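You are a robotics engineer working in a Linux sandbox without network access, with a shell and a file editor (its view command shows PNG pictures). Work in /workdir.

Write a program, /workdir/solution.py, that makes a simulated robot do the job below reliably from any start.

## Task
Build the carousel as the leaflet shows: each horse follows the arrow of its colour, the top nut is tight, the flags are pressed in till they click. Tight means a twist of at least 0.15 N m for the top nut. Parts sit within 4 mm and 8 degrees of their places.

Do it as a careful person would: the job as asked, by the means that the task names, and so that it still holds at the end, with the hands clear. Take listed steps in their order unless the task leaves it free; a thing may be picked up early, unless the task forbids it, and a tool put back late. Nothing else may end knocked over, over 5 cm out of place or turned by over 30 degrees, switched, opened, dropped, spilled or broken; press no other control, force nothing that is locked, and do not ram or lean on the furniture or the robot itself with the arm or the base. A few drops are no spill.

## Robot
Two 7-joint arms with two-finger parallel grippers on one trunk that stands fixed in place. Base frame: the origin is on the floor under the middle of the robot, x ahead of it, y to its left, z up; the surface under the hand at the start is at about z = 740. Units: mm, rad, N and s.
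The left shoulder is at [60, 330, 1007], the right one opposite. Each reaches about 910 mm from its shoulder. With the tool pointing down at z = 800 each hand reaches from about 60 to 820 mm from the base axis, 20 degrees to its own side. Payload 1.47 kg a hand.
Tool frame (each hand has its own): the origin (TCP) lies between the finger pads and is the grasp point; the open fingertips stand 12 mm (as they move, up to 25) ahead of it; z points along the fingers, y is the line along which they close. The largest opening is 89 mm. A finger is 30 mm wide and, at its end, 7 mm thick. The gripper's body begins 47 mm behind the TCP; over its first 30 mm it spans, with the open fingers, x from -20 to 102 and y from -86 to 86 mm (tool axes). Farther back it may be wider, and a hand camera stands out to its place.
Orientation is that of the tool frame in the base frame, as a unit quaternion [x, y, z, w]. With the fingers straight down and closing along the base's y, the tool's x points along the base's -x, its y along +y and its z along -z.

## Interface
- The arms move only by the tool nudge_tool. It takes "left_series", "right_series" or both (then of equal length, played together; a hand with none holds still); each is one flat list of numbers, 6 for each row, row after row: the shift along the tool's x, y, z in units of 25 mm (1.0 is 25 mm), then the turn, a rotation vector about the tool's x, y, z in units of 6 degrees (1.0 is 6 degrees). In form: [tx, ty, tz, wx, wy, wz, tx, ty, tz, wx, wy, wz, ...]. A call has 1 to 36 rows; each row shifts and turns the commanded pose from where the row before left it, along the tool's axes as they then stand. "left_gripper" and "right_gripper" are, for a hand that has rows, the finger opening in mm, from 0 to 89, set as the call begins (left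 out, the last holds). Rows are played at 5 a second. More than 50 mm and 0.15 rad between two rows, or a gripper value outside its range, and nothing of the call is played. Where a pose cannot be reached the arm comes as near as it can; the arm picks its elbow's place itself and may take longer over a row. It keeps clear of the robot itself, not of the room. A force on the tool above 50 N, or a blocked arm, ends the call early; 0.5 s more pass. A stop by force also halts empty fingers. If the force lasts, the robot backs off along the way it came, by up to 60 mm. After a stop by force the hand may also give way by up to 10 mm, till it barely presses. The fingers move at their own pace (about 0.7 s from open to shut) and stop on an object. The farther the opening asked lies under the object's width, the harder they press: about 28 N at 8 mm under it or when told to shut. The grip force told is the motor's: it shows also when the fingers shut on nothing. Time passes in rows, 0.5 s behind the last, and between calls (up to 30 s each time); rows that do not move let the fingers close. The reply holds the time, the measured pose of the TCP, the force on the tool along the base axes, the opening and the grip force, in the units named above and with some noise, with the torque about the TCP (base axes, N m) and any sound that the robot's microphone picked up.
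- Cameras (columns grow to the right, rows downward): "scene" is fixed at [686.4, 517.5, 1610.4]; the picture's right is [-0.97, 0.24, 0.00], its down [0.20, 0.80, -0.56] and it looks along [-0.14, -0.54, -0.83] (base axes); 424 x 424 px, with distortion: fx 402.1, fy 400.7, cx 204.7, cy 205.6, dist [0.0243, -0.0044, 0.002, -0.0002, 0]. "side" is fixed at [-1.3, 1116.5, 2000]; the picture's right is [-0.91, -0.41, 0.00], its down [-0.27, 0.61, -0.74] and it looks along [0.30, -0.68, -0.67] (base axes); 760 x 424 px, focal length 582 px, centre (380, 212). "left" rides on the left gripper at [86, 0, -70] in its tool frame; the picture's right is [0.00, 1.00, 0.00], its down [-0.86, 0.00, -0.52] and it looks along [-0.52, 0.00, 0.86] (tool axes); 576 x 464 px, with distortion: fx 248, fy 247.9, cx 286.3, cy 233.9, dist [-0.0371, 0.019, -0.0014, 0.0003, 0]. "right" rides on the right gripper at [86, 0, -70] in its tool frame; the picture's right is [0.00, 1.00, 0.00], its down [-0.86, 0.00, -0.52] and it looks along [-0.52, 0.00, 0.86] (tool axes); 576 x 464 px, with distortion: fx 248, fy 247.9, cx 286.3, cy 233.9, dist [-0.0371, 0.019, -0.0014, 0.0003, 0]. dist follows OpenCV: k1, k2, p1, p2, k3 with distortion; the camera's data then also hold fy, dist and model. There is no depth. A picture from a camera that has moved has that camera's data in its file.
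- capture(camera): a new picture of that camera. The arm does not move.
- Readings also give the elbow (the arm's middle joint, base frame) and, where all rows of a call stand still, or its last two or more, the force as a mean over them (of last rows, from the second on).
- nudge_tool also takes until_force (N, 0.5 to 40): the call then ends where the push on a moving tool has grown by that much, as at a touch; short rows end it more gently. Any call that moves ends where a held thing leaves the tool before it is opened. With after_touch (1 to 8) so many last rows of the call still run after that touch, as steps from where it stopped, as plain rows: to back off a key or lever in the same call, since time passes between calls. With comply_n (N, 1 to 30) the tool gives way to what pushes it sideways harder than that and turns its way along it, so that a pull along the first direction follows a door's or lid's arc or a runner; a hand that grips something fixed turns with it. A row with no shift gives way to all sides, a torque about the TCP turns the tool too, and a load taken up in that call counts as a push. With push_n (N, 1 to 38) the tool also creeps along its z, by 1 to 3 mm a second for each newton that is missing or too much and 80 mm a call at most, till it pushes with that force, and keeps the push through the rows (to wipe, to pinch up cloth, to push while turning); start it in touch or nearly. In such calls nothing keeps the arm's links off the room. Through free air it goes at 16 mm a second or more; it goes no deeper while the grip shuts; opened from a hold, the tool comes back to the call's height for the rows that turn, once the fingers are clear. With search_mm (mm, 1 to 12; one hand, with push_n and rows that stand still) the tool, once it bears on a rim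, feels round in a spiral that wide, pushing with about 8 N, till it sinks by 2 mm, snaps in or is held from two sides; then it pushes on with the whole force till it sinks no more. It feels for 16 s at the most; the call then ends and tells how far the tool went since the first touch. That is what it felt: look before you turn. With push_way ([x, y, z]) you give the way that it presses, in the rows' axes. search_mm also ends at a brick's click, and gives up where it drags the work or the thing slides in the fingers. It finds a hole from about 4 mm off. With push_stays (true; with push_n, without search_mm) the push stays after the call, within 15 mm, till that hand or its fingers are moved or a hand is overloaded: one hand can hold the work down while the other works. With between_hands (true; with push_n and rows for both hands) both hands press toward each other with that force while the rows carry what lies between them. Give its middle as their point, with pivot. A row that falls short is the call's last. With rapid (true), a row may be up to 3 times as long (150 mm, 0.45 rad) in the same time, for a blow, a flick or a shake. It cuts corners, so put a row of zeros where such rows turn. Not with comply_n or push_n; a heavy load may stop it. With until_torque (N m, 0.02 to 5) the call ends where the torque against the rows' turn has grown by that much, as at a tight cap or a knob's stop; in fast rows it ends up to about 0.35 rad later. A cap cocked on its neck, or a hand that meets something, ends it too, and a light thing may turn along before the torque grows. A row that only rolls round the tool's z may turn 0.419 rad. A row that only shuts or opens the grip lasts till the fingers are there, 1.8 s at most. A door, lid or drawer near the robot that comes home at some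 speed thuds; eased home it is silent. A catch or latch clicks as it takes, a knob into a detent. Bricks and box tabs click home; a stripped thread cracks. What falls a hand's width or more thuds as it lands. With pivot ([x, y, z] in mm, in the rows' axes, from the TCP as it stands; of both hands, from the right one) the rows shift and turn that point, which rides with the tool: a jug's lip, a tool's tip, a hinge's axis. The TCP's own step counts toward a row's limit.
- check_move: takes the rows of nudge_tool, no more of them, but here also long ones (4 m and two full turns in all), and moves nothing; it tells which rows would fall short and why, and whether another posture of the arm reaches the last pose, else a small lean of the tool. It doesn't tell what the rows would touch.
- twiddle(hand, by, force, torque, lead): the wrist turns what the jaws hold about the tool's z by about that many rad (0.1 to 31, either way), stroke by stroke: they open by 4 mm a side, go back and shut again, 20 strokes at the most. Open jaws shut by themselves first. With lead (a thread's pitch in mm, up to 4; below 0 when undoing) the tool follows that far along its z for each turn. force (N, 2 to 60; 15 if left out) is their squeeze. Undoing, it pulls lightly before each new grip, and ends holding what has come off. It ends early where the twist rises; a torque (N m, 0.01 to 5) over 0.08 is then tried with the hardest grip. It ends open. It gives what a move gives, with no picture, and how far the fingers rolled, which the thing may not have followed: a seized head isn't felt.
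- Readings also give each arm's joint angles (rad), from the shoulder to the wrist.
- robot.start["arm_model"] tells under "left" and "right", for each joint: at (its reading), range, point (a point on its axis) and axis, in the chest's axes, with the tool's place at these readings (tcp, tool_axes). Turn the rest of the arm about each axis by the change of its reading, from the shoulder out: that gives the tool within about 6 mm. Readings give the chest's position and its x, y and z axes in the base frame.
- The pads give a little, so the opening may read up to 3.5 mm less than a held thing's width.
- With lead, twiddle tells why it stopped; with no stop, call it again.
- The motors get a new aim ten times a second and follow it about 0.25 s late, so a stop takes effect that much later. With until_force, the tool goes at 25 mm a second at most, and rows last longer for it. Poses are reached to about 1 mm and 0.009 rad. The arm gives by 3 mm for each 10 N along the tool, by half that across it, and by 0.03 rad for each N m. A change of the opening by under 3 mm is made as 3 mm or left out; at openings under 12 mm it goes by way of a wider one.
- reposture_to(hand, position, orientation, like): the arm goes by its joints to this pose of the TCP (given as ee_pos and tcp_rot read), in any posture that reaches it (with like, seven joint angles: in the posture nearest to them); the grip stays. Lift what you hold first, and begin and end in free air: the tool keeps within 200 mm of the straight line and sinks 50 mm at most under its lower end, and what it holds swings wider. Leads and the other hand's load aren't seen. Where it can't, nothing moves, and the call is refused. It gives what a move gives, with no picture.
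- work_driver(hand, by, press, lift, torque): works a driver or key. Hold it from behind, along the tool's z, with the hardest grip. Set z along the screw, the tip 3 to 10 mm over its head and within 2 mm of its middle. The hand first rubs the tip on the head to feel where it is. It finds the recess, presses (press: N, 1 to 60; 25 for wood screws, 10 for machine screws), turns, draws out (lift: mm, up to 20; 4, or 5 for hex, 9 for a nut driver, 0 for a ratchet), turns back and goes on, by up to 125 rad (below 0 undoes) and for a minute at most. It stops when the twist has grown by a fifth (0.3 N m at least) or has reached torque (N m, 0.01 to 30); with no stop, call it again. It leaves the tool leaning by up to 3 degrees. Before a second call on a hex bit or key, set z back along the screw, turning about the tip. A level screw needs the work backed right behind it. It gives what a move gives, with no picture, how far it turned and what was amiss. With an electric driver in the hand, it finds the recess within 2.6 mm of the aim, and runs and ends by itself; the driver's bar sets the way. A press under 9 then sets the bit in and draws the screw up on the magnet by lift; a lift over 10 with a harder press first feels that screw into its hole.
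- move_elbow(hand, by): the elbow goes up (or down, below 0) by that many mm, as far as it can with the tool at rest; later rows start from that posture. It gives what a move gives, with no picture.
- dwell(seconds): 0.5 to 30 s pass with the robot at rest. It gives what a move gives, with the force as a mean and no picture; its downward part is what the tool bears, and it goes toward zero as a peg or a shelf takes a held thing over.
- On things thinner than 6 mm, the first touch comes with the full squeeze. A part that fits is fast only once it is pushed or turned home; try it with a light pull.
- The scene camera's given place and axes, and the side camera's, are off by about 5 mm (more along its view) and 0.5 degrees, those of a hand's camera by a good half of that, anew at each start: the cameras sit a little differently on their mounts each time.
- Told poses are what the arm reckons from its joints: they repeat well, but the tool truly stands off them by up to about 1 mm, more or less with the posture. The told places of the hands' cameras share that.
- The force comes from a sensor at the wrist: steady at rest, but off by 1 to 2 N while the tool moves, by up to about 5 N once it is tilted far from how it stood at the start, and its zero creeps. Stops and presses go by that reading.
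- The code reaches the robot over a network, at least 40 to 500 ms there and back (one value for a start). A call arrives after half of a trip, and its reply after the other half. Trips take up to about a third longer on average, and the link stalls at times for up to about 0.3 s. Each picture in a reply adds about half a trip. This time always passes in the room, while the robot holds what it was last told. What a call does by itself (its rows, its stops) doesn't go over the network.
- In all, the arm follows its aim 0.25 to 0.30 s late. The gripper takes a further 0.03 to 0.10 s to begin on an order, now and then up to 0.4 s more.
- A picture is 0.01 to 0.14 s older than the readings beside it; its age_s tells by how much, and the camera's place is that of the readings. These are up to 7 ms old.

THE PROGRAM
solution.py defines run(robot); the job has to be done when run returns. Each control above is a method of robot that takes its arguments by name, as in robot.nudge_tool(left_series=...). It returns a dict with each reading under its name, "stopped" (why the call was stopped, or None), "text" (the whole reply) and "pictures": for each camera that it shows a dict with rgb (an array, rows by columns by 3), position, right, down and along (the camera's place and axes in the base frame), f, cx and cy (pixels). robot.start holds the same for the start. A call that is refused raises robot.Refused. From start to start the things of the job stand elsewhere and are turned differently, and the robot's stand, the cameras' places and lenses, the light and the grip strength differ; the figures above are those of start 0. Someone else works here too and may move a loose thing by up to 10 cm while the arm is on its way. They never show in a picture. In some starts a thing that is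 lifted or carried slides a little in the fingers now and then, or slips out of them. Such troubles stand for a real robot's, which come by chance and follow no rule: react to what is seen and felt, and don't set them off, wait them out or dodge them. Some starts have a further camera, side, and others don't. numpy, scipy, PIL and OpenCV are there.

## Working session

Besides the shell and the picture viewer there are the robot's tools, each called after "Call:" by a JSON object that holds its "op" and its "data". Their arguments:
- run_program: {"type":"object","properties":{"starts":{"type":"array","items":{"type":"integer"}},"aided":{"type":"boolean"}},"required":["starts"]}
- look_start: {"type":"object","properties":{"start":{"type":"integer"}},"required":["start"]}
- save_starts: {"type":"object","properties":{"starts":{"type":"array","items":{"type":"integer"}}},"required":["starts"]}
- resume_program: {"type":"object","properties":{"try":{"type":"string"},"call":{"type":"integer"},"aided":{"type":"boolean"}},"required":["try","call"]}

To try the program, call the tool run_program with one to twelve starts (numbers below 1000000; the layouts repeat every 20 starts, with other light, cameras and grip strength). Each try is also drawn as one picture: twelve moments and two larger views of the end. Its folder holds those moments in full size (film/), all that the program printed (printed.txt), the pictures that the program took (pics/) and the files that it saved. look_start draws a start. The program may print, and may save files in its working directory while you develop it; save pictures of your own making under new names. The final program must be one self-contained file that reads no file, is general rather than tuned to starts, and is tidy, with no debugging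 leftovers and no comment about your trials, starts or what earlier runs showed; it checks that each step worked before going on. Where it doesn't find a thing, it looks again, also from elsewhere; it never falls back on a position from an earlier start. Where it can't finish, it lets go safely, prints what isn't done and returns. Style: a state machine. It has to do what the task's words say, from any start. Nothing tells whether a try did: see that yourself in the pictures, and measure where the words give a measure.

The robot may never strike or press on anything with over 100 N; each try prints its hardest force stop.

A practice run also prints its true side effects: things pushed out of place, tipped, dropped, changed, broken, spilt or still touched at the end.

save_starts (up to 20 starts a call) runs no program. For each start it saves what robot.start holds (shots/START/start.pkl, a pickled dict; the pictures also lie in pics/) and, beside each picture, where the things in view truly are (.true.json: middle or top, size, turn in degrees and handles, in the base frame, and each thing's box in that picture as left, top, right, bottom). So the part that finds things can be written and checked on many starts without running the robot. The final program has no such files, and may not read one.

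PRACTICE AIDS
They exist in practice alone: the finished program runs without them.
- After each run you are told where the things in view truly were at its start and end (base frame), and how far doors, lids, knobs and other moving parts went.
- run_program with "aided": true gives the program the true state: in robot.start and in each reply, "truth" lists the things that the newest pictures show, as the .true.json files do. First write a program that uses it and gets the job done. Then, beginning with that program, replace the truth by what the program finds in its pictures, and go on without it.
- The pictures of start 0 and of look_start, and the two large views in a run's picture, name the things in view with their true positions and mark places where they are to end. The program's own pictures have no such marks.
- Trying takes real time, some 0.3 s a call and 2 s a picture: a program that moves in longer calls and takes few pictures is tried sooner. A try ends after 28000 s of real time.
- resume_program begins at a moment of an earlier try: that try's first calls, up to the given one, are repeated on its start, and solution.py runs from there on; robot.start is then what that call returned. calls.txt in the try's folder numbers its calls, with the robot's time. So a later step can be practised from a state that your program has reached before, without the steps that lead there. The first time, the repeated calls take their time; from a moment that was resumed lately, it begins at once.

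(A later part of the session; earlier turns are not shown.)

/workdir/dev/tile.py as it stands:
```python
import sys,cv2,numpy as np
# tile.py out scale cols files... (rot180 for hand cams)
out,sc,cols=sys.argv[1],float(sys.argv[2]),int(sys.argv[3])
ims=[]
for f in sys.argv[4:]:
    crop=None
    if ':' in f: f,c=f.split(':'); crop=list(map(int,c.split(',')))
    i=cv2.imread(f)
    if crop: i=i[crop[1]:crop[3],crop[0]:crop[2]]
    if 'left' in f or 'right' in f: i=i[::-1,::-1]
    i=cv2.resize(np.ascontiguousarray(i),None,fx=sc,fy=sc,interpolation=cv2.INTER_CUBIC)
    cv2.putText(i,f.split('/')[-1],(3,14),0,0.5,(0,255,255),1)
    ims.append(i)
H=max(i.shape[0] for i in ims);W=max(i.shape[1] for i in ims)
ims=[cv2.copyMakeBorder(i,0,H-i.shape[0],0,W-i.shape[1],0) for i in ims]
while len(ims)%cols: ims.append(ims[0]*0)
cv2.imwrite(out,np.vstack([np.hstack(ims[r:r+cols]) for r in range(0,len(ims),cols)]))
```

```bash
cd /workdir && cat dev/lib0.py dev/lib1.py dev/st12.py dev/e11.py | head -400; ls start0/pics shots/0 shots/0/pics
```

```text
import numpy as np, cv2, pickle
from scipy.spatial.transform import Rotation as Rot
DOWN=np.array([[-1.,0,0],[0,1,0],[0,0,-1]])
def Rz(a): return Rot.from_euler('z',a,degrees=True).as_matrix()
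def Ry(a): return Rot.from_euler('y',a,degrees=True).as_matrix()
def Rx(a): return Rot.from_euler('x',a,degrees=True).as_matrix()
class Bot:
    def __init__(s,robot):
        s.r=robot; s.last=robot.start
    def pose(s,h):
        return np.array(s.last[h+'_ee_pos'],float),Rot.from_quat(s.last[h+'_tcp_rot']).as_matrix()
    def rows(s,p0,R0,p1,R1,step=30,turn=0.13):
        rv=Rot.from_matrix(R0.T@R1).as_rotvec()
        n=max(1,int(np.ceil(max(np.linalg.norm(p1-p0)/step,np.linalg.norm(rv)/turn))))
        out=[]
        for i in range(n):
            R=R0@Rot.from_rotvec(rv*i/n).as_matrix()
            out.append(list(R.T@(p1-p0)/n/25)+list(np.degrees(rv)/n/6))
        return out
    def play(s,h,rows,grip=None,**k):
        for i in range(0,len(rows),36):
            a={h+'_series':[float(x) for r in rows[i:i+36] for x in r]}
            if grip is not None: a[h+'_gripper']=grip
            s.last=s.r.nudge_tool(**a,**k)
            if s.last['stopped']: print('STOP',s.last['stopped']); break
        return s.last
    def go(s,h,p,R=None,grip=None,step=30,turn=0.13,hold=0,**k):
        p0,R0=s.pose(h)
        if R is None: R=R0
        s.play(h,s.rows(p0,R0,np.array(p,float),R,step,turn)+[[0]*6]*hold,grip,**k)
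        p1,R1=s.pose(h)
        print(h,'t',s.last['time_s'],'go',np.round(p,1),'err',np.round(p1-p,1),np.round(np.degrees(Rot.from_matrix(R1@R.T).as_rotvec()),2),'F',s.last[h+'_contact_force'],'M',s.last[h+'_moment'],'op',s.last[h+'_opening'],s.last[h+'_grip_force'],'q',s.last[h+'_joint angles'],list(s.last.get('pictures',{})))
        return s.last
    def grip(s,h,w):
        s.play(h,[[0]*6]*2,w); print(h,'grip',w,s.last[h+'_opening'],s.last[h+'_grip_force'],s.last[h+'_contact_force'])
    def cap(s,c):
        r=s.r.capture(camera=c); s.last=r if 'left_ee_pos' in r else s.last
        return r['pictures'][c]
from scipy.optimize import least_squares
class Kin:
    def __init__(s,start,h):
        m=start['arm_model'][h]; s.at=np.array(m['at']); s.rng=np.array(m['range']); s.pt=np.array(m['point'])+start['chest position']
        s.ax=np.array(m['axis']); s.ax/=np.linalg.norm(s.ax,axis=1)[:,None]; s.tcp=np.array(m['tcp'])+start['chest position']; s.R=Rot.from_matrix(np.array(m['tool_axes']).T).as_matrix(); s.h=h
    def fk(s,q):
        R=np.eye(3);t=np.zeros(3);pts=[]
        Rs=Rot.from_rotvec(s.ax*(q-s.at)[:,None]).as_matrix()
        for i in range(7):
            pts.append(R@s.pt[i]+t)
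            t=t+R@(s.pt[i]-Rs[i]@s.pt[i]); R=R@Rs[i]
        return R@s.tcp+t,R@s.R,np.array(pts)
    def ik(s,p,R,q3=0.):
        az=np.arctan2(p[1]-s.pt[0][1],p[0]-s.pt[0][0])*s.ax[0][2]
        best=None
        for q7 in(-2,0,2):
            def f(q):
                a,b,_=s.fk(q); return np.r_[(a-p)/100,Rot.from_matrix(b@R.T).as_rotvec(),0.05*(q[2]-q3)]
            r=least_squares(f,[az,0.1,q3,1.9,0,1.2,q7],bounds=(s.rng[:,0]+.03,s.rng[:,1]-.03))
            if best is None or r.cost<best.cost: best=r
        return best.x,np.linalg.norm(best.fun[:6])
def repo(b,h,p,R,q3=0.):
    q,e=Kin(b.r.start if 'arm_model' in b.r.start else START,h).ik(np.array(p,float),R,q3)
    b.last=b.r.reposture_to(hand=h,position=[float(x) for x in p],orientation=[float(x) for x in Rot.from_matrix(R).as_quat()],like=[float(x) for x in q])
    print('repo',h,b.last['time_s'],p,np.round(q,2),round(e,4),b.last[h+'_joint angles'],b.last[h+'_ee_pos'],b.last[h+'_elbow'],b.last['stopped'])
def look(b,h,target,dist,az,el,mode='go'):
    # camera looks at target from azimuth az (direction from the target to the camera), el = tilt from straight down
    R=Rz(az-180)@Ry(-(el-31.2))@DOWN
    along=R@np.array([-0.518,0,0.855]); c=np.array(target)-along*dist
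    p=c-R@np.array([86,0,-70.])
    if mode=='go': b.go(h,p,R); print('   elbow',b.last[h+'_elbow'])
    else: repo(b,h,np.round(p,1),R)
    return b.cap(h)
class Arm:
    def __init__(s,b,h):
        s.b=b;s.h=h;s.sync()
    def sync(s): s.p,s.R=s.b.pose(s.h)
    def go(s,p,R=None,grip=None,step=30,turn=0.13,hold=0,say=True,**k):
        R=s.R if R is None else R; p=np.array(p,float)
        l=s.b.play(s.h,s.b.rows(s.p,s.R,p,R,step,turn)+[[0]*6]*hold,grip,**k)
        s.p,s.R=p,R
        if say: s.say()
        if l['stopped']: s.sync()
        return l
    def say(s):
        p1,R1=s.b.pose(s.h);l=s.b.last;h=s.h
        print(h[0],l['time_s'],np.round(s.p,1),'err',np.round(p1-s.p,1),np.round(np.degrees(Rot.from_matrix(R1@s.R.T).as_rotvec()),2),'F',l[h+'_contact_force'],'M',l[h+'_moment'],'op',l[h+'_opening'],l[h+'_grip_force'],'el',l[h+'_elbow'])
    def repo(s,p,R,q3=0.):
        repo(s.b,s.h,p,R,q3); s.p=np.array(p,float); s.R=R
    def cap(s): return s.b.cap(s.h)
def extra(l):
    return [x for x in l['text'].split('\n') if not x.startswith(('left_','right_','chest','time_s'))]
def KD(p): return np.array([[p['f'],0,p['cx']],[0,p.get('fy',p['f']),p['cy']],[0,0,1.]]),np.array(p.get('dist',[0]*5),float)
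def Rm(p): return np.stack([p['right'],p['down'],p['along']],1)
def proj(p,X):
    K,D=KD(p); c=(np.array(X,float).reshape(-1,3)-p['position'])@Rm(p)
    return cv2.projectPoints(c,np.zeros(3),np.zeros(3),K,D)[0].reshape(-1,2)
def ortho(p,z,x0,x1,y0,y1,s):
    xs=np.arange(x1,x0,-1/s); ys=np.arange(y1,y0,-1/s)
    Y,X=np.meshgrid(ys,xs)
    uv=proj(p,np.stack([X,Y,X*0+z],-1)).reshape(*X.shape,2).astype(np.float32)
    return cv2.remap(p['rgb'],uv[...,0],uv[...,1],cv2.INTER_CUBIC)
def hole(p,X):
    c=np.array(X,float)
    for it,rad in enumerate((9,6,6)):
        s=5;o=ortho(p,c[2],c[0]-rad,c[0]+rad,c[1]-rad,c[1]+rad,s).astype(float).max(2)
        xs=np.arange(c[0]+rad,c[0]-rad,-1/s); ys=np.arange(c[1]+rad,c[1]-rad,-1/s)
        bg=np.percentile(o,75);w=np.clip((bg*0.8-o)/(bg*0.5),0,1)
        if w.sum()<100: return None
        c=np.array([w.sum(1)@xs/w.sum(),w.sum(0)@ys/w.sum(),c[2]])
    return proj(p,c)[0],(o<(bg+o.min())/2).sum()/25
def corr(p,d):
    q=dict(p);R=Rm(p);q['position']=p['position']+R@d[:3];R=R@Rot.from_rotvec(d[3:6]).as_matrix()
    q['right'],q['down'],q['along']=R.T;return q
def calib(P):
    obs=[]
    for i,p in enumerate(P):
        for k in range(6):
            X=[598+53*np.cos(k*np.pi/3),20+53*np.sin(k*np.pi/3),767]
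            uv=proj(p,X)[0]
            if not(10<uv[0]<566 and 10<uv[1]<270): continue
            h=hole(p,X)
            if h and 20<h[1]<60: obs.append((i,k,*h))
    def res(v):
        Q=[corr(p,v[:6]) for p in P]
        return np.r_[np.concatenate([proj(Q[i],[v[6]+53*np.cos(k*np.pi/3+v[9]),v[7]+53*np.sin(k*np.pi/3+v[9]),v[8]])[0]-uv for i,k,uv,a in obs]),v[:3]/3*0.1,v[3:6]/0.005*0.1]
    r=least_squares(res,[0,0,0,0,0,0,598,20,767,0],loss='cauchy',f_scale=0.25)
    print('cal',r.x.round(4).tolist(),len(obs),np.median(np.abs(r.fun)).round(3))
    return r.x
def ik2(k,p,R,qnow):
    out=1 if k.h=='left' else -1
    S=k.pt[0]; d=p-S; az=np.arctan2(d[1],d[0]); nrm=np.array([-np.sin(az),np.cos(az),0])*out
    for sw in (0,30,60,90,120):
        best=None
        for q7 in(-2,0,2):
          for dq in ((0,) if sw==0 else (-.7,.7)):
            def f(q):
                a,b,P=k.fk(q); return np.r_[(a-p)/100,Rot.from_matrix(b@R.T).as_rotvec(),((P[3]-S)@nrm-sw)/1000]
            r=least_squares(f,[az*k.ax[0][2]-dq,0.2,dq,1.9,0,1.2,q7],bounds=(k.rng[:,0]+.1,k.rng[:,1]-.1),max_nfev=40)
            if np.linalg.norm(r.fun[:6])<1e-3 and abs(r.fun[6])<.01:
                c=np.abs(r.x[:6]-qnow[:6]).sum()+abs(r.x[2])+(r.x[6]>2.8)*10
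                if best is None or c<best[0]: best=(c,r.x)
        if best and best[0]<10: return best[1]
    raise Exception('no ik')
START=None
class Arm2(Arm):
    def __init__(s,b,h):
        Arm.__init__(s,b,h)
        s.k=Kin(b.r.start if 'arm_model' in b.r.start else START,h)
    def go(s,*a,**k):
        l=Arm.go(s,*a,**k)
        x=[e for e in extra(l) if not e.startswith(('stops so','stopped in')) and 'joints allow' not in e]
        if x: print('    >',x)
        if np.linalg.norm(s.b.pose(s.h)[0]-s.p)>3: print('resync'); s.sync()
        return l
    def to(s,p,R):
        b=s.b;h=s.h;p=np.array(p,float)
        q=ik2(s.k,p,R,np.array(b.last[h+'_joint angles']))
        b.last=b.r.reposture_to(hand=h,position=[float(x) for x in p],orientation=[float(x) for x in Rot.from_matrix(R).as_quat()],like=[float(x) for x in q])
        s.p,s.R=p,R; s.say(); print('    q',b.last[h+'_joint angles'],b.last['stopped'] or '')
    def fine(s,p,R,n=3,tol=0.25):
        for i in range(n):
            m,Rm_=s.b.pose(s.h)
            if i and np.linalg.norm((m-p)[:2])<tol: break
            if i==0: s.go(p,R)
            else: s.go(s.p+0.8*(p-m),R)
    def grip(s,w): s.go(s.p,grip=w,hold=1)
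START={'arm_model': {'left': {'at': [0.65083, -0.41609, -0.2899, 2.23123, -0.11956, 1.31109, -2.72638], 'range': [[-3.05433, 3.05433], [-2.02458, 2.05949], [-3.05433, 3.05433], [-0.05236, 3.15905], [-3.05433, 3.05433], [-1.65806, 3.10669], [-3.05433, 3.05433]], 'point': [[60.0, 330.0, 0.0], [60.0, 330.0, 0.0], [-34.2, 401.7, 268.0], [11.5, 385.8, 288.3], [336.2, 252.8, 275.3], [336.2, 252.8, 275.3], [405.9, 222.1, 178.5]], 'axis': [[0.0, 0.0, -1.0], [0.6058, 0.7956, 0.0], [0.3216, -0.2449, -0.9147], [0.3725, 0.9208, -0.1155], [-0.8848, 0.39, 0.2552], [0.4033, 0.9151, -0.0002], [-0.0014, 0.0009, 1.0]], 'slides': [False, False, False, False, False, False, False], 'tcp': [406.1, 221.9, 28.7], 'tool_axes': [[-1.0, -0.0001, -0.0014], [-0.0001, 1.0, -0.0009], [0.0014, -0.0009, -1.0]]}, 'right': {'at': [1.4467, -0.38327, -0.87197, 2.07904, -0.30159, 1.32907, -2.45376], 'range': [[-3.05433, 3.05433], [-2.02458, 2.05949], [-3.05433, 3.05433], [-0.05236, 3.15905], [-3.05433, 3.05433], [-1.65806, 3.10669], [-3.05433, 3.05433]], 'point': [[60.0, -330.0, 0.0], [60.0, -330.0, 0.0], [46.4, -438.7, 271.7], [90.2, -412.6, 284.4], [375.6, -208.3, 273.6], [375.6, -208.3, 273.6], [434.4, -160.4, 176.5]], 'axis': [[0.0, 0.0, 1.0], [-0.9923, 0.1238, 0.0], [-0.0463, -0.371, 0.9275], [-0.5505, 0.7842, 0.2862], [0.7507, 0.615, -0.2412], [-0.6341, 0.7732, -0.0021], [-0.0001, -0.0028, -1.0]], 'slides': [False, False, False, False, False, False, False], 'tcp': [434.4, -160.8, 26.7], 'tool_axes': [[-1.0, 0.0009, 0.0001], [0.0009, 1.0, -0.0028], [-0.0001, -0.0028, -1.0]]}}, 'chest position': [-0.1, 0.0, 1006.9]}
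def side(A,al):
    A,al=np.radians([A,al]); z=np.array([-np.cos(A)*np.cos(al),-np.sin(A)*np.cos(al),-np.sin(al)]); x=np.array([-np.cos(A)*np.sin(al),-np.sin(A)*np.sin(al),np.cos(al)])
    return np.stack([x,np.cross(z,x),z],1)
def run(robot):
    b=Bot(robot); L=Arm2(b,'left'); R=Arm2(b,'right')
    c=np.array([597.5,18.9]); cl=np.array([597.0,20.3])
    A=120;al=20;u=np.array([np.cos(np.radians(A)),np.sin(np.radians(A)),0]); S=side(A,al)
    def tcp(r,z): return np.r_[cl,z]+r*u-S@[-15,0,24.7]
    L.grip(10); L.go(L.p+[-50,50,0])
    p=tcp(170,860)
    b.last=robot.reposture_to(hand='left',position=list(map(float,p)),orientation=list(map(float,Rot.from_matrix(S).as_quat())),like=[.2,.5,0,2.3,2.1,1.,-2.8]); L.p,L.R=p,S; L.say(); print(b.last['left_joint angles'])
    L.cap()
    L.go(tcp(110,778)); L.cap(); L.go(tcp(69,778),step=10); L.cap()
    L.go(tcp(69,755),until_force=3,step=2); L.cap(); print('corner z',(b.pose('left')[0]+S@[-15,0,24.7]))
    way=list(map(float,S.T@[0,0,-1.]))
    l=b.play('left',[[0]*6]*10,push_n=15,push_way=way,push_stays=True); L.say(); print(extra(l))
    def yaw(): 
        M=b.pose('right')[1]; return np.degrees(np.arctan2(-M[1,0],-M[0,0]))
    def tr():
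        l=robot.capture(camera='right'); return {t['name'][-4:]:(t['centre'],t['yaw'],t['tilt']) for t in l['truth'] if t['name'] in('top nut','canopy disc','striped roof')}
    def roll(deg,step,lead=0,see=True,**k):
        n=int(np.ceil(abs(deg)/step)); l=b.play('right',[[0,0,lead*deg/360/n/25,0,0,deg/n/6]]*n,**k); R.sync()
        if see: print(l['time_s'],k,R.p,'F',l['right_contact_force'],'M',l['right_moment'][2],'yaw',round(yaw(),1),l['right_opening'],'L',l['left_ee_pos'],l['left_contact_force'],tr(),[e for e in extra(l) if 'allow' not in e])
        return l
    print(tr())
    roll(200,22,1.25); z=941.8+3-200/360*1.25
    def regrip(z):
        R.go(R.p,grip=40,hold=1,say=False); R.go(np.r_[c,z+3],say=False)
        roll(-((10-yaw())%360),23,see=False)
        R.go(np.r_[c,z],Rz(10)@DOWN,say=False); R.go(R.p,grip=0,hold=1,say=False)
    for i in range(5):
        regrip(z); roll(310,22,1.25); z-=310/360*1.25
    L.cap()
    regrip(z)
    for i in range(15):
        l=roll(20,5,1.25)
        if l['right_moment'][2]>0.22: break
    L.cap()
shots/0:
pics
start.pkl

shots/0/pics:
000_left.json
000_left.png
000_left.true.json
000_right.json
000_right.png
000_right.true.json
000_scene.json
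000_scene.png
000_scene.true.json
000_side.json
000_side.png
000_side.true.json

start0/pics:
000_left.json
000_left.png
000_right.json
000_right.png
000_scene.json
000_scene.png
000_side.json
000_side.png
```

View /workdir/start0/pics/000_scene.png

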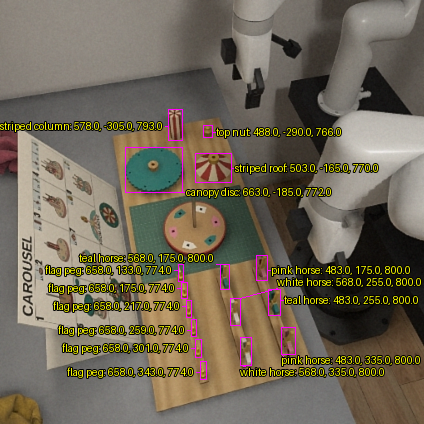

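```bash
cd /workdir && cat dev/t2.py dev/t3.py dev/t4.py; cat dev/e6.py dev/e7.py | head -220
```

```text
exec(open('dev/vt.py').read())
def spots(z,step=3):
    s=np.array([(x,y,z) for x in np.arange(430,745,step) for y in np.arange(-350,390,step)],float); return s[np.argsort((s[:,:2]//36)@[100,1],kind='stable')]
for f in [f'shots/{i}/pics/000_left.png' for i in (0,1,7,13,14,16)]+['shots/0/pics/000_right.png','shots/5/pics/000_right.png','runs/002_start0/pics/016_left.png','runs/002_start0/pics/022_right.png']:
    t=time.time(); v=V(f); r=search(v,BASE,spots(768,6),.3)
    cast=v.cast_at(apply(r[0][1],polar(66,np.arange(0,360,10)))); print(f,'cast',cast)
    v=V(f,cast=cast)
    print('  base',[(round(s,2),p[:2,3].round().tolist(),round(yaw_of(p))) for s,p in r])
    for part in [COLUMN,DISC,ROOF,NUT,FLAG,*HORSES.values()]:
        r=search(v,part,spots(749+part.rest),.3)
        print('  ',part.name,' '.join(f'{s:.2f}:{p[0,3]:.0f},{p[1,3]:.0f},{yaw_of(p):.0f}' for s,p in r if s>.25))
    print('  t',time.time()-t)
exec(open('dev/vt.py').read()); exec(open('src/b_arm.py').read())
import pickle
class R: start=pickle.load(open('shots/12/start.pkl','rb'))
L=Link(R); A={s:Arm(L,s) for s in('left','right')}
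a=A['left']
for z in (860,900,940,980,1000,1030):
    r=500
    while a.posture(upright(np.r_[a.pivots[0,:2]+polar(r,-30)[:2],z],0)) is not None: r+=10
    print(z,'reach',r-10)
t=time.time()
for p,b in (((568,255,900),180),((483,335,900),180),((568,335,900),180),((483,175,900),180),((624,-26,975),300),((651,20,975),0),((545,20,975),180),((658,343,850),90),((658,343,850),270),((540,200,950),180)):
    for near in (None,np.r_[np.zeros(6),2]):
        q=a.posture(upright(p,b),near); print(p,b,q,None if q is None else a.forward(q)[1])
print(time.time()-t)
a=A['right']
for p,b in (((578,-305,900),97.5),((598,20,1025),97.5),((540,-200,950),180),((480,-300,1000),180),((480,-300,1000),90)):
    q=a.posture(upright(p,b)); print(p,b,q,None if q is None else a.forward(q)[1])
def side(A,al):
    A,al=np.radians([A,al]); z=np.array([-np.cos(A)*np.cos(al),-np.sin(A)*np.cos(al),-np.sin(al)]); x=np.array([-np.cos(A)*np.sin(al),-np.sin(A)*np.sin(al),np.cos(al)])
    T=np.eye(4); T[:3,:3]=np.stack([x,np.cross(z,x),z],1); T[:3,3]=np.array([598,20,800])+polar(90,np.degrees(A)); return T
for s,az in (('left',120),('left',90),('left',180),('right',240)):
    q=A[s].posture(side(az,20)); print(s,az,q,None if q is None else A[s].forward(q)[1])
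exec(open('dev/vt.py').read())
import itertools
for side,ns in (('right',(3,6,8,11)),('left',(20,22,25,27,29,15,17))):
    vs=[];ps=[]
    for n in ns:
        v=V(f'runs/005_start12/pics/{n:03d}_{side}.png'); s,p=climb([v],BASE,frame((600,22,768),3),10,10); p,k=fit(v,BASE.outline,p,(5,5,5,0,0,3)); print(n,v.eye,round(s,2),k,P(p))
        if s>.45: vs.append(v);ps.append(p)
    t=time.time(); m,p,e=calibrate(vs,ps); print(m,P(p),e,time.time()-t,[BASE.arrow(vs,p,a) for a in range(0,360,60)])
    for v in vs:
        q,k=fit(v,BASE.outline,p,(5,5,0,0,0,3)); print('   ',k,P(q))
sheet([show(v,[(BASE.outline,p)],box=560) for v in vs],3)
def run(robot):
    b=Bot(robot); L=Arm2(b,'left'); R=Arm2(b,'right')
    c=np.array([597.6,18.7]); cl=np.array([597.0,20.3]); D=Rz(-90)@DOWN; off=np.r_[c-[598,20],0]
    R.to(np.r_[c,1030],D)
    R.fine(np.r_[c,1020],D)
    R.go(np.r_[R.p[:2],875],until_force=5,step=5)
    R.grip(44); R.go(R.p+[0,0,90])
    for nm,xy,zt,zb,seat in(('disc',(663,-185),796,761,856),('roof',(503,-165),804,749,864),('nut',(488,-290),777,749,906)):
        print('=====',nm)
        R.to(np.r_[xy,900]+off,D); R.grip(40)
        R.fine(np.r_[xy,zt]+off,D); R.cap(); R.grip(0); R.cap()
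        R.go(R.p+[0,0,30],step=10); R.go(np.r_[xy[0],xy[1]+20,925+zt-zb]); R.go(np.r_[c,930+zt-zb]); R.fine(np.r_[c,924+zt-zb],D); R.cap()
        R.go(np.r_[R.p[:2],seat-4+zt-zb],until_force=4,step=3); R.cap()
        if nm!='nut':
            R.grip(40); R.go(R.p+[0,0,60]); R.cap()
    b.cap('scene')
def run(robot):
    b=Bot(robot); L=Arm2(b,'left'); R=Arm2(b,'right')
    for i in range(5):
        b.last=l=robot.twiddle(hand='right',by=12.5,lead=1.25,force=15)
        R.sync(); R.say(); print(extra(l),[k for k in l if not k.startswith(('left_','right_','chest'))],l['right_joint angles'],l['right_tcp_rot'])
        R.cap()
        if l['stopped']: break
```

```bash
cd /workdir && ls runs/006_start12/pics | grep png | tr '\n' ' '; echo; ls runs/007_start12/pics | grep png | tr '\n' ' '; echo; cat dev/e5.py; tail -60 runs/006_start12/printed.txt | cut -c1-220
```

```text
048_right.png 055_right.png 059_right.png 066_left.png 068_left.png 076_left.png 078_left.png 081_left.png 084_left.png 091_left.png 093_left.png 
049_right.png 063_right.png 065_right.png 071_right.png 074_right.png 077_right.png 082_right.png 084_right.png 092_right.png 095_right.png 098_right.png 105_right.png 107_right.png 115_right.png 118_right.png 119_scene.png 
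def run(robot):
    print('arm_model' in robot.start)
    b=Bot(robot); L=Arm2(b,'left'); R=Arm2(b,'right')
    c=np.array([597.6,18.7]); cl=np.array([597.0,20.3]); D=Rz(-90)@DOWN
    R.to(np.r_[c,1030],D)
    R.fine(np.r_[c,1020],D)
    R.go(np.r_[R.p[:2],995],until_force=4,step=3)
    if b.last['stopped']: 
        R.go(R.p,hold=5,push_n=8,search_mm=3)
    R.go(np.r_[R.p[:2],940],until_force=5,step=5)
    R.go(np.r_[R.p[:2],862],until_force=5,step=5); R.cap()
    R.grip(44); R.go(R.p+[0,0,90]); R.cap()
    R.to([450,-200,1000],D)
    off=np.r_[cl-[598,20],0]
    for p,th in (((568,255),240),((483,255),300)):
        L.to(np.r_[p,900]+off,DOWN); L.grip(20)
        L.fine(np.r_[p,856]+off,DOWN); L.cap(); L.grip(0); L.cap()
        L.go(L.p+[0,0,25],step=3); L.go(L.p+[0,0,150]);
        Rt=Rz(th-180)@DOWN; h=cl+53*np.array([np.cos(np.radians(th)),np.sin(np.radians(th))])
        L.to(np.r_[h,1040],Rt); L.go(np.r_[h,890]); L.fine(np.r_[h,879],Rt); L.cap()
        L.go(L.p+[0,0,-30],until_force=3,step=2); L.cap()
        L.go(L.p,hold=5,push_n=10,search_mm=3); L.cap()
        L.grip(16); L.go(L.p+[0,0,40],step=10); L.cap(); L.go(L.p+[0,0,100])
True
r 55.8 [ 597.6   18.7 1030. ] err [ 0.  -0.2  0. ] [0.   0.   0.16] F [0.0, 0.1, -0.3] M [0.0, 0.01, 0.01] op 33.7 28.1 el [245.8, -211.9, 1207.2]
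    q [0.557, 0.656, 0.035, 0.937, -0.021, 1.548, -0.99] 
r 56.8 [ 597.6   18.7 1020. ] err [ 0.  -0.2  0.1] [0.   0.   0.16] F [0.2, 0.0, -0.3] M [-0.01, 0.02, 0.0] op 33.7 27.6 el [244.0, -213.0, 1209.9]
r 59.1 [597.6  18.7 995. ] err [-0.1 -0.1  0.1] [0.   0.   0.16] F [0.1, 0.3, -0.3] M [-0.04, 0.02, 0.01] op 33.7 27.5 el [241.8, -215.9, 1213.0]
r 62.0 [597.6  18.7 940. ] err [ 0.4 -0.1 -0.5] [0.   0.   0.16] F [0.2, 0.2, -0.3] M [-0.02, 0.03, 0.01] op 33.7 28.1 el [241.8, -215.9, 1213.0]
STOP stopped in row 16 (right hand): the force on the tool changed by as much as was asked; the commanded pose now lies on the row's line, as far along as the tool got
r 65.9 [597.6  18.7 862. ] err [0.4 0.4 9.9] [ 0.16 -0.32  0.16] F [-1.1, -1.0, 1.1] M [0.06, -0.04, 0.01] op 33.7 27.5 el [250.1, -213.0, 1203.9]
r 67.2 [598.   19.1 871.9] err [-0.9 -0.5 -0.2] [-0.16  0.49  0.  ] F [0.1, -0.1, 0.2] M [0.02, 0.02, 0.01] op 43.5 0.0 el [250.9, -213.1, 1202.9]
r 68.6 [598.   19.1 961.9] err [-0.2  0.   0.4] [-0.16  0.49  0.  ] F [0.1, 0.2, 0.1] M [-0.01, 0.02, 0.0] op 43.5 0.1 el [243.1, -217.8, 1213.0]
r 70.8 [ 450. -200. 1000.] err [-0.4 -0.6 -0.1] [ 0.08 -0.08 -0.16] F [0.2, 0.3, 0.0] M [-0.03, 0.02, 0.0] op 43.5 0.1 el [49.1, -335.0, 1303.9]
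    q [0.339, -0.218, -0.016, 2.178, -0.003, 1.182, -1.243] 
l 72.4 [567.  255.3 900. ] err [ 0.1  0.1 -0.2] [ 0.    0.   -0.11] F [0.4, -0.1, 0.4] M [0.01, 0.07, 0.0] op 88.7 0.2 el [176.0, 341.9, 1280.8]
    q [-0.323, 0.239, 0.501, 1.977, -0.14, 0.958, -2.897] 
l 74.0 [567.  255.3 900. ] err [ 0.1  0.2 -0.1] [ 0.    0.   -0.11] F [0.3, -0.1, 0.3] M [0.01, 0.06, 0.0] op 20.4 0.1 el [176.0, 341.9, 1280.8]
l 75.0 [567.  255.3 856. ] err [ 0.1 -0.6  0. ] [ 0.    0.   -0.11] F [-0.4, 0.0, 0.1] M [-0.01, -0.06, 0.01] op 20.4 0.0 el [195.2, 346.9, 1272.0]
l 75.8 [566.9 255.8 856. ] err [-0.  -0.6  0.3] [ 0.    0.   -0.11] F [-0.6, 0.1, -0.4] M [-0.02, -0.07, 0.01] op 20.4 0.1 el [193.9, 346.8, 1272.0]
l 77.1 [566.9 255.8 856. ] err [-0.3  0.4  0.3] [ 0.    0.   -0.11] F [-0.3, -0.4, -0.2] M [-0.03, -0.02, 0.01] op 6.0 27.1 el [193.9, 346.8, 1272.0]
l 79.6 [566.9 255.8 881. ] err [0.1 0.4 0.3] [ 0.    0.   -0.11] F [-0.3, 0.1, -0.3] M [-0.02, -0.04, 0.01] op 6.0 27.2 el [183.0, 344.0, 1278.2]
l 81.6 [ 566.9  255.8 1031. ] err [-0.4  0.1  0.7] [ 0.    0.   -0.11] F [-0.3, -0.5, 0.6] M [0.07, -0.04, 0.01] op 6.0 27.2 el [146.1, 333.0, 1292.1]
l 84.2 [ 570.5  -25.6 1040. ] err [-0.1 -0.5 -0.6] [ 0.14  0.21 -0.16] F [0.3, 0.0, -0.3] M [-0.02, 0.07, 0.0] op 6.0 27.2 el [227.0, 217.1, 1226.1]
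    q [0.588, 0.565, 0.035, 1.056, -0.019, 1.525, -1.478] 
l 85.8 [570.5 -25.6 890. ] err [ 0.1 -0.6  0.6] [ 0.1   0.06 -0.16] F [-0.3, 0.1, 0.2] M [-0.03, -0.03, 0.0] op 6.0 27.3 el [232.0, 216.1, 1222.2]
l 86.6 [570.5 -25.6 879. ] err [-0.2 -0.   0.4] [ 0.14  0.21 -0.16] F [0.0, 0.1, -0.1] M [-0.02, 0.01, 0.01] op 6.0 27.1 el [234.0, 215.9, 1220.3]
STOP stopped in row 5 (left hand): the force on the tool changed by as much as was asked; the commanded pose now lies on the row's line, as far along as the tool got
l 88.2 [570.5 -25.6 849. ] err [ 0.  -0.  26.2] [ 0.14  0.21 -0.16] F [0.1, -0.3, 0.3] M [0.02, 0.0, 0.0] op 6.0 27.1 el [235.1, 215.0, 1218.7]
STOP stopped in row 6 (left hand): it sank and bears again, or is held from two sides; the commanded pose is now the measured one
l 96.1 [570.5 -25.6 875.2] err [ -2.4  -3.7 -15.2] [-0.24  0.65  0.26] F [-0.3, 0.0, 1.1] M [-0.06, 0.06, 0.01] op 6.0 26.2 el [240.1, 213.1, 1213.1]
    > ['the left tool went since the first touch: [-2.8, -3.2, -15.2]']
l 97.4 [568.1 -29.3 860. ] err [ 0.   0.  -0.1] [0.1  0.06 0.06] F [0.1, 0.2, -0.1] M [-0.04, 0.02, 0.01] op 16.0 0.0 el [240.1, 213.1, 1213.1]
l 98.8 [568.1 -29.3 900. ] err [ 0.1  0.5 -0.6] [-0.04 -0.16  0.  ] F [0.1, 0.2, -0.1] M [-0.03, 0.02, 0.0] op 16.0 0.0 el [232.0, 218.0, 1222.1]
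l 100.3 [ 568.1  -29.3 1000. ] err [-0.6  0.5 -1.6] [-0.04 -0.16  0.  ] F [-0.1, -0.1, -0.9] M [0.02, -0.01, 0.0] op 16.0 0.0 el [225.2, 222.1, 1229.9]
l 103.0 [482.  255.3 900. ] err [-0.4 -0.4 -0.5] [ 0.11  0.11 -0.23] F [0.0, 0.1, -0.2] M [-0.04, 0.0, -0.01] op 16.0 0.1 el [102.1, 349.0, 1301.1]
    q [1.269, -0.105, -1.077, 2.3, -0.12, 0.895, -2.876] 
l 104.2 [482.  255.3 900. ] err [-0.1 -0.3 -0.3] [ 0.23  0.11 -0.23] F [0.0, 0.1, -0.3] M [-0.03, 0.0, 0.0] op 20.1 0.1 el [102.1, 349.0, 1301.1]
l 105.2 [482.  255.3 856. ] err [-0.2  0.5  0.1] [ 0.23  0.23 -0.11] F [0.1, 0.1, 0.1] M [0.0, 0.02, 0.01] op 20.1 0.0 el [117.0, 303.1, 1297.9]
l 106.0 [482.2 254.9 855.9] err [-0.4  0.4  0.5] [ 0.23  0.11 -0.23] F [0.1, -0.4, 0.3] M [0.05, 0.02, 0.01] op 20.1 0.0 el [116.9, 303.9, 1298.0]
l 107.3 [482.2 254.9 855.9] err [ 0.  -0.5 -0. ] [ 0.23  0.11 -0.23] F [-0.1, -0.2, 0.2] M [0.01, -0.01, 0.0] op 6.0 27.1 el [117.9, 302.1, 1298.1]
l 109.9 [482.2 254.9 880.9] err [ 0.  -0.1  0.6] [ 0.11  0.11 -0.23] F [-0.4, -0.3, -0.3] M [0.04, -0.06, 0.0] op 6.0 27.3 el [109.1, 330.1, 1301.1]
l 111.7 [ 482.2  254.9 1030.9] err [-0.8  0.4  0.1] [ 0.23  0.11 -0.23] F [0.1, -0.2, -0.2] M [0.01, 0.03, 0.01] op 6.0 26.9 el [79.9, 397.8, 1296.0]
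Traceback (most recent call last):
  File "solution.py", line 186, in run
    L.to(np.r_[h,1040],Rt); L.go(np.r_[h,890]); L.fine(np.r_[h,879],Rt); L.cap()
    ~~~~^^^^^^^^^^^^^^^^^^
  File "solution.py", line 156, in to
    q=ik2(s.k,p,R,np.array(b.last[h+'_joint angles']))
  File "solution.py", line 142, in ik2
    raise Exception('no ik')
Exception: no ik
```

```bash
cd /workdir && cat runs/007_start12/printed.txt | cut -c1-200 | tail -70; cat runs/007_start12/calls.txt | tail -5; cat runs/007_start12/pics/*_right.json | head -60
```

```text
r 55.8 [ 597.6   18.7 1030. ] err [-0.1 -0.3 -0.2] [0.   0.   0.16] F [0.0, 0.0, -0.3] M [0.0, 0.0, 0.01] op 33.7 27.9 el [246.1, -211.9, 1207.0]
    q [0.557, 0.656, 0.035, 0.937, -0.021, 1.548, -0.99] 
r 56.7 [ 597.6   18.7 1020. ] err [-0.2 -0.3 -0.1] [0.   0.   0.16] F [0.3, 0.0, -0.3] M [0.0, 0.04, 0.0] op 33.7 28.3 el [244.1, -214.0, 1210.1]
r 57.5 [ 597.8   18.9 1020.1] err [-0.5 -0.4 -0.3] [0.   0.   0.16] F [0.2, 0.1, -0.2] M [-0.02, 0.02, 0.0] op 33.7 27.6 el [244.2, -212.9, 1210.0]
r 58.4 [ 598.    19.1 1020.2] err [ 0.5 -0.2 -0.6] [0.   0.   0.16] F [0.1, 0.1, -0.2] M [-0.01, 0.02, 0.0] op 33.7 28.1 el [245.1, -213.0, 1208.1]
r 65.0 [598.   19.1 875. ] err [-0.3  0.1  0.9] [0.   0.   0.16] F [0.0, 0.1, -0.3] M [0.0, 0.01, 0.01] op 33.7 27.9 el [249.8, -212.1, 1203.0]
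r 66.2 [598.   19.1 875. ] err [-0.3  0.1  1.2] [0.   0.   0.16] F [0.1, 0.1, 0.2] M [-0.01, 0.01, 0.01] op 43.5 0.1 el [249.8, -212.1, 1203.0]
r 67.4 [598.   19.1 965. ] err [-0.8 -0.1  0.5] [0.   0.   0.16] F [0.4, 0.2, -0.2] M [-0.02, 0.06, 0.01] op 43.5 0.1 el [241.9, -217.9, 1214.1]
===== disc
r 68.8 [ 662.6 -186.3  900. ] err [-0.3  0.7  0.2] [ 0.16  0.   -0.  ] F [-0.1, 0.5, 0.4] M [-0.06, -0.01, 0.0] op 43.5 0.2 el [256.0, -285.0, 1225.9]
    q [0.223, 0.565, 0.016, 1.456, -0.005, 1.121, -1.333] 
r 69.8 [ 662.6 -186.3  900. ] err [-0.1 -0.4 -0.2] [ 0.16  0.   -0.  ] F [0.4, 0.2, 0.1] M [-0.02, 0.08, 0.01] op 39.6 0.0 el [256.0, -285.0, 1225.9]
r 71.2 [ 662.6 -186.3  796. ] err [0.4 0.  0.4] [ 0.16  0.   -0.  ] F [0.5, 0.6, 0.3] M [-0.07, 0.06, 0.01] op 39.6 0.0 el [283.1, -279.9, 1198.1]
r 72.0 [ 662.3 -186.3  795.7] err [ 0.4 -0.2  0.2] [ 0.16  0.   -0.  ] F [0.3, 0.2, 0.2] M [-0.03, 0.05, 0.01] op 39.6 0.0 el [283.1, -279.9, 1198.1]
r 73.3 [ 662.3 -186.3  795.7] err [ 0.4 -0.2  0.3] [ 0.16  0.   -0.  ] F [0.1, 0.2, 0.3] M [-0.03, 0.04, 0.0] op 26.0 28.0 el [283.1, -279.9, 1198.1]
r 74.6 [ 662.3 -186.3  825.7] err [-0.6 -0.4 -0.2] [ 0.08  0.08 -0.  ] F [0.5, 0.4, -1.1] M [-0.04, 0.08, 0.01] op 26.0 27.6 el [274.0, -281.9, 1209.2]
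r 76.4 [ 663. -165.  960.] err [-0.1  0.4  0.1] [ 0.16  0.   -0.16] F [0.1, -0.1, -0.7] M [0.01, 0.01, 0.0] op 26.0 28.3 el [253.1, -281.0, 1229.1]
r 78.4 [597.6  18.7 965. ] err [ 0.1 -0.2 -0.9] [ 0.    0.   -0.08] F [0.4, -0.1, -0.7] M [0.02, 0.05, 0.0] op 26.0 28.1 el [245.0, -222.1, 1213.9]
r 79.2 [597.6  18.7 959. ] err [-0.1  0.1  0.5] [ 0.16  0.   -0.08] F [0.0, 0.1, -0.4] M [-0.01, 0.0, 0.0] op 26.0 28.0 el [245.1, -223.0, 1213.8]
STOP stopped in row 24 (right hand): the force on the tool changed by as much as was asked; the commanded pose now lies on the row's line, as far along as the tool got
r 85.0 [597.6  18.7 887. ] err [0.3 0.2 3.9] [ 0.16  0.   -0.08] F [0.0, 0.2, 0.5] M [-0.02, 0.02, 0.01] op 26.0 28.0 el [252.0, -219.8, 1206.1]
r 86.3 [597.9  18.9 890.9] err [0. 0. 0.] [0. 0. 0.] F [0.2, 0.3, 0.1] M [-0.04, 0.03, 0.01] op 40.0 0.0 el [252.0, -219.8, 1206.1]
r 87.5 [597.9  18.9 950.9] err [-0.9 -0.2 -0.3] [0. 0. 0.] F [0.3, 0.3, 0.2] M [-0.03, 0.06, 0.0] op 40.0 0.0 el [245.0, -223.0, 1214.1]
===== roof
r 89.7 [ 502.6 -166.3  900. ] err [-0.4 -0.4 -0.3] [ 0.24 -0.08 -0.  ] F [0.3, 0.2, 0.2] M [-0.03, 0.05, 0.01] op 40.0 0.1 el [131.9, -303.9, 1294.9]
    q [0.323, 0.082, 0.03, 2.147, 0.0, 0.908, -1.218] 
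r 90.7 [ 502.6 -166.3  900. ] err [-0.2 -0.1 -0.4] [ 0.24 -0.08  0.16] F [0.4, 0.3, 0.1] M [-0.04, 0.06, 0.01] op 40.0 0.1 el [131.9, -303.9, 1294.9]
r 92.1 [ 502.6 -166.3  804. ] err [-0.1  0.2  0.6] [ 0.24 -0.08  0.16] F [-0.1, 0.2, 0.3] M [-0.02, -0.02, 0.01] op 40.0 0.0 el [179.0, -289.0, 1276.8]
r 93.4 [ 502.6 -166.3  804. ] err [-0.3  0.   0. ] [ 0.24 -0.08  0.16] F [0.0, 0.4, 0.4] M [-0.04, 0.02, 0.01] op 28.1 27.3 el [179.0, -289.0, 1276.8]
r 94.8 [ 502.6 -166.3  834. ] err [ 0.1 -0.1  0.1] [ 0.24 -0.08  0.16] F [0.2, 0.3, -0.2] M [-0.04, 0.03, 0.0] op 28.1 27.6 el [163.1, -294.0, 1283.9]
r 96.4 [ 503. -145.  980.] err [-0.9  0.  -0.2] [ 0.08 -0.08 -0.  ] F [0.0, 0.4, -0.2] M [-0.05, -0.01, 0.0] op 28.1 27.6 el [115.1, -308.0, 1299.1]
r 98.4 [597.6  18.7 985. ] err [-0.5  0.3 -0.6] [ 0.08 -0.08 -0.  ] F [0.2, 0.4, -0.2] M [-0.04, 0.02, 0.0] op 28.1 28.1 el [242.1, -219.1, 1214.0]
r 99.2 [597.6  18.7 979. ] err [-0.1  0.6 -0.4] [ 0.08 -0.08 -0.  ] F [0.3, 0.2, 0.1] M [-0.02, 0.05, 0.01] op 28.1 27.7 el [242.0, -219.1, 1215.1]
r 100.0 [597.7  18.2 979.3] err [ 0.2 -0.2  0.2] [ 0.08 -0.08 -0.  ] F [0.3, 0.5, 0.0] M [-0.06, 0.03, 0.01] op 28.1 28.1 el [242.0, -220.2, 1214.8]
r 100.8 [597.4  18.8 978.9] err [-0.1  0.6  0.2] [ 0.08 -0.08 -0.  ] F [0.3, 0.2, 0.0] M [-0.03, 0.04, 0.01] op 28.1 28.2 el [242.1, -219.1, 1215.2]
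STOP stopped in row 22 (right hand): the force on the tool changed by as much as was asked; the commanded pose now lies on the row's line, as far along as the tool got
r 106.2 [597.4  18.8 915. ] err [0.4 0.6 3.9] [ 0.08 -0.08 -0.  ] F [0.0, 0.2, 0.9] M [-0.03, -0.01, 0.01] op 28.1 28.1 el [246.1, -218.9, 1211.1]
r 107.5 [597.8  19.4 918.9] err [0. 0. 0.] [0. 0. 0.] F [0.2, 0.3, 0.4] M [-0.03, 0.03, 0.01] op 40.0 0.1 el [246.1, -218.9, 1211.1]
r 108.7 [597.8  19.4 978.9] err [-0.2 -0.1 -0.1] [ 0.08 -0.08  0.  ] F [0.1, 0.4, 0.4] M [-0.06, 0.0, 0.02] op 40.0 0.1 el [242.9, -220.0, 1215.1]
===== nut
r 111.2 [ 487.6 -291.3  900. ] err [-0.2 -0.5  0. ] [ 0.   -0.16 -0.16] F [0.4, 0.4, 0.3] M [-0.05, 0.05, 0.01] op 40.0 0.0 el [98.1, -327.0, 1301.9]
    q [0.138, -0.049, -0.047, 2.302, -0.003, 0.888, -1.477] 
r 112.2 [ 487.6 -291.3  900. ] err [ 0.1 -0.3 -0.1] [-0.08 -0.08 -0.16] F [0.3, 0.4, 0.2] M [-0.05, 0.05, 0.01] op 40.0 0.1 el [98.1, -327.0, 1301.9]
r 113.8 [ 487.6 -291.3  777. ] err [-0.2 -0.2 -0.4] [ 0.    0.   -0.16] F [0.3, 0.4, 0.3] M [-0.04, 0.05, 0.01] op 40.0 0.1 el [174.9, -317.0, 1281.1]
r 114.6 [ 487.8 -291.1  777.3] err [-0.5 -0.5 -0.4] [ 0.   -0.16 -0.  ] F [0.3, 0.5, 0.4] M [-0.06, 0.05, 0.01] op 40.0 0.0 el [174.3, -317.0, 1281.9]
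r 115.4 [ 488.  -290.9  777.4] err [ 0.6 -0.1 -0.5] [ 0.   -0.16 -0.  ] F [0.2, 0.3, 0.1] M [-0.03, 0.03, 0.02] op 40.0 0.0 el [175.0, -317.0, 1281.0]
r 116.7 [ 488.  -290.9  777.4] err [ 0.4 -0.1  0.3] [ 0.   -0.16 -0.  ] F [0.3, 0.3, 0.2] M [-0.03, 0.05, 0.0] op 24.8 27.6 el [173.9, -316.8, 1281.9]
r 118.0 [ 488.  -290.9  807.4] err [-0.2 -0.2  0.2] [ 0.  0. -0.] F [0.2, 0.4, 0.0] M [-0.05, 0.02, 0.0] op 24.8 27.9 el [152.0, -320.1, 1290.1]
r 119.7 [ 488. -270.  953.] err [-0.4  0.4  0.1] [-0.08 -0.08 -0.  ] F [0.2, 0.4, 0.1] M [-0.04, 0.02, 0.0] op 24.8 27.8 el [80.0, -326.9, 1304.0]
r 122.5 [597.6  18.7 958. ] err [ 0.4 -0.5  0.6] [-0.08 -0.08 -0.16] F [0.6, 0.7, 0.3] M [-0.09, 0.08, 0.01] op 24.8 27.8 el [247.8, -225.9, 1213.0]
r 123.3 [597.6  18.7 952. ] err [ 0.5 -0.4  0.1] [-0.08 -0.08 -0.16] F [0.3, 0.5, 0.1] M [-0.06, 0.06, 0.0] op 24.8 27.9 el [247.8, -225.9, 1213.0]
r 124.1 [597.2  19.  951.9] err [ 0.9 -0.6  0.7] [-0.08 -0.08 -0.16] F [0.4, 0.4, 0.1] M [-0.06, 0.06, 0.0] op 24.8 27.8 el [247.8, -225.9, 1213.0]
r 124.9 [596.8  19.3 951.4] err [-0.4 -0.4 -0.1] [-0.08 -0.08 -0.16] F [0.3, 0.2, 0.3] M [-0.01, 0.04, 0.01] op 24.8 27.8 el [247.0, -226.1, 1214.0]
STOP stopped in row 6 (right hand): the force on the tool changed by as much as was asked; the commanded pose now lies on the row's line, as far along as the tool got
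r 126.7 [596.8  19.3 930. ] err [ 0.9 -1.  11.8] [-0.08 -0.24 -0.16] F [0.4, 0.0, 1.1] M [-0.03, 0.01, 0.0] op 24.8 27.4 el [248.0, -225.8, 1213.1]
95 124.9 s nudge_tool
96 125.0 s capture
97 126.7 s nudge_tool
98 126.8 s capture
99 126.8 s capture
{"position": [596.4, 105.2, 1098.9], "right": [1.0, 0.0039, 0.0004], "down": [0.0031, -0.8557, 0.5174], "along": [0.0024, -0.5174, -0.8557], "f": 248.0, "cx": 286.3, "cy": 233.9, "fy": 247.9, "dist": [-0.0371, 0.019, -0.0014, 0.0003, 0], "model": "radial", "age_s": 0.028}{"position": [662.1, -100.4, 865.7], "right": [1.0, -0.0005, -0.0004], "down": [-0.0002, -0.8572, 0.515], "along": [-0.0006, -0.515, -0.8572], "f": 248.0, "cx": 286.3, "cy": 233.9, "fy": 247.9, "dist": [-0.0371, 0.019, -0.0014, 0.0003, 0], "model": "radial", "age_s": 0.042}{"position": [662.1, -100.4, 865.8], "right": [1.0, -0.0005, -0.0004], "down": [-0.0002, -0.8572, 0.5149], "along": [-0.0005, -0.5149, -0.8572], "f": 248.0, "cx": 286.3, "cy": 233.9, "fy": 247.9, "dist": [-0.0371, 0.019, -0.0014, 0.0003, 0], "model": "radial", "age_s": 0.024}{"position": [597.0, 104.8, 1029.0], "right": [1.0, -0.0013, 0.0007], "down": [-0.0015, -0.8569, 0.5155], "along": [-0.0, -0.5155, -0.8569], "f": 248.0, "cx": 286.3, "cy": 233.9, "fy": 247.9, "dist": [-0.0371, 0.019, -0.0014, 0.0003, 0], "model": "radial", "age_s": 0.043}{"position": [597.1, 105.2, 960.7], "right": [1.0, -0.0009, 0.0004], "down": [-0.001, -0.8569, 0.5155], "along": [-0.0001, -0.5155, -0.8569], "f": 248.0, "cx": 286.3, "cy": 233.9, "fy": 247.9, "dist": [-0.0371, 0.019, -0.0014, 0.0003, 0], "model": "radial", "age_s": 0.047}{"position": [596.6, 104.8, 1020.7], "right": [1.0, -0.0007, 0.0008], "down": [-0.001, -0.8569, 0.5156], "along": [0.0003, -0.5156, -0.8569], "f": 248.0, "cx": 286.3, "cy": 233.9, "fy":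 247.9, "dist": [-0.0371, 0.019, -0.0014, 0.0003, 0], "model": "radial", "age_s": 0.04}{"position": [501.4, -80.3, 873.9], "right": [1.0, 0.0013, 0.0006], "down": [0.0008, -0.8576, 0.5144], "along": [0.0013, -0.5144, -0.8576], "f": 248.0, "cx": 286.3, "cy": 233.9, "fy": 247.9, "dist": [-0.0371, 0.019, -0.0014, 0.0003, 0], "model": "radial", "age_s": 0.025}{"position": [501.4, -80.3, 873.6], "right": [1.0, 0.0014, 0.0017], "down": [0.0003, -0.8577, 0.5142], "along": [0.0022, -0.5142, -0.8577], "f": 248.0, "cx": 286.3, "cy": 233.9, "fy": 247.9, "dist": [-0.0371, 0.019, -0.0014, 0.0003, 0], "model": "radial", "age_s": 0.03}{"position": [596.5, 105.4, 1048.6], "right": [1.0, 0.0007, 0.0022], "down": [-0.0005, -0.8573, 0.5148], "along": [0.0023, -0.5148, -0.8573], "f": 248.0, "cx": 286.3, "cy": 233.9, "fy": 247.9, "dist": [-0.0371, 0.019, -0.0014, 0.0003, 0], "model": "radial", "age_s": 0.037}{"position": [597.1, 105.3, 988.4], "right": [1.0, 0.0008, 0.0028], "down": [-0.0007, -0.8572, 0.515], "along": [0.0029, -0.515, -0.8572], "f": 248.0, "cx": 286.3, "cy": 233.9, "fy": 247.9, "dist": [-0.0371, 0.019, -0.0014, 0.0003, 0], "model": "radial", "age_s": 0.039}{"position": [596.8, 105.1, 1048.9], "right": [1.0, 0.0007, 0.0044], "down": [-0.0017, -0.8577, 0.5142], "along": [0.0041, -0.5142, -0.8577], "f": 248.0, "cx": 286.3, "cy": 233.9, "fy": 247.9, "dist": [-0.0371, 0.019, -0.0014, 0.0003, 0], "model": "radial", "age_s": 0.032}{"position": [487.8, -204.8, 846.3], "right": [1.0, -0.0005, 0.0014], "down": [-0.0012, -0.8558, 0.5174], "along": [0.0009, -0.5174, -0.8558], "f": 248.0, "cx": 286.3, "cy": 233.9, "fy": 247.9, "dist": [-0.0371, 0.019, -0.0014, 0.0003, 0], "model": "radial", "age_s": 0.022}{"position": [487.8, -204.9, 847.1], "right": [1.0, -0.0002, 0.0011], "down": [-0.0007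, -0.8558, 0.5175], "along": [0.0008, -0.5175, -0.8558], "f": 248.0, "cx": 286.3, "cy": 233.9, "fy": 247.9, "dist": [-0.0371, 0.019, -0.0014, 0.0003, 0], "model": "radial", "age_s": 0.026}{"position": [595.9, 105.2, 1020.7], "right": [1.0, -0.0013, 0.0024], "down": [-0.0024, -0.855, 0.5186], "along": [0.0014, -0.5186, -0.855], "f": 248.0, "cx": 286.3, "cy": 233.9, "fy": 247.9, "dist": [-0.0371, 0.019, -0.0014, 0.0003, 0], "model": "radial", "age_s": 0.017}{"position": [597.0, 104.7, 1011.1], "right": [1.0, -0.0017, 0.0029], "down": [-0.003, -0.8549, 0.5187], "along": [0.0016, -0.5188, -0.8549], "f": 248.0, "cx": 286.3, "cy": 233.9, "fy": 247.9, "dist": [-0.0371, 0.019, -0.0014, 0.0003, 0], "model": "radial", "age_s": 0.023}
```

```bash
cd /workdir && python3 dev/tile.py v/a.png 0.8 3 runs/007_start12/pics/{049,074,082,095,107,115}_right.png runs/006_start12/pics/{068,076,078}_left.png
```

```text
(no output)
```

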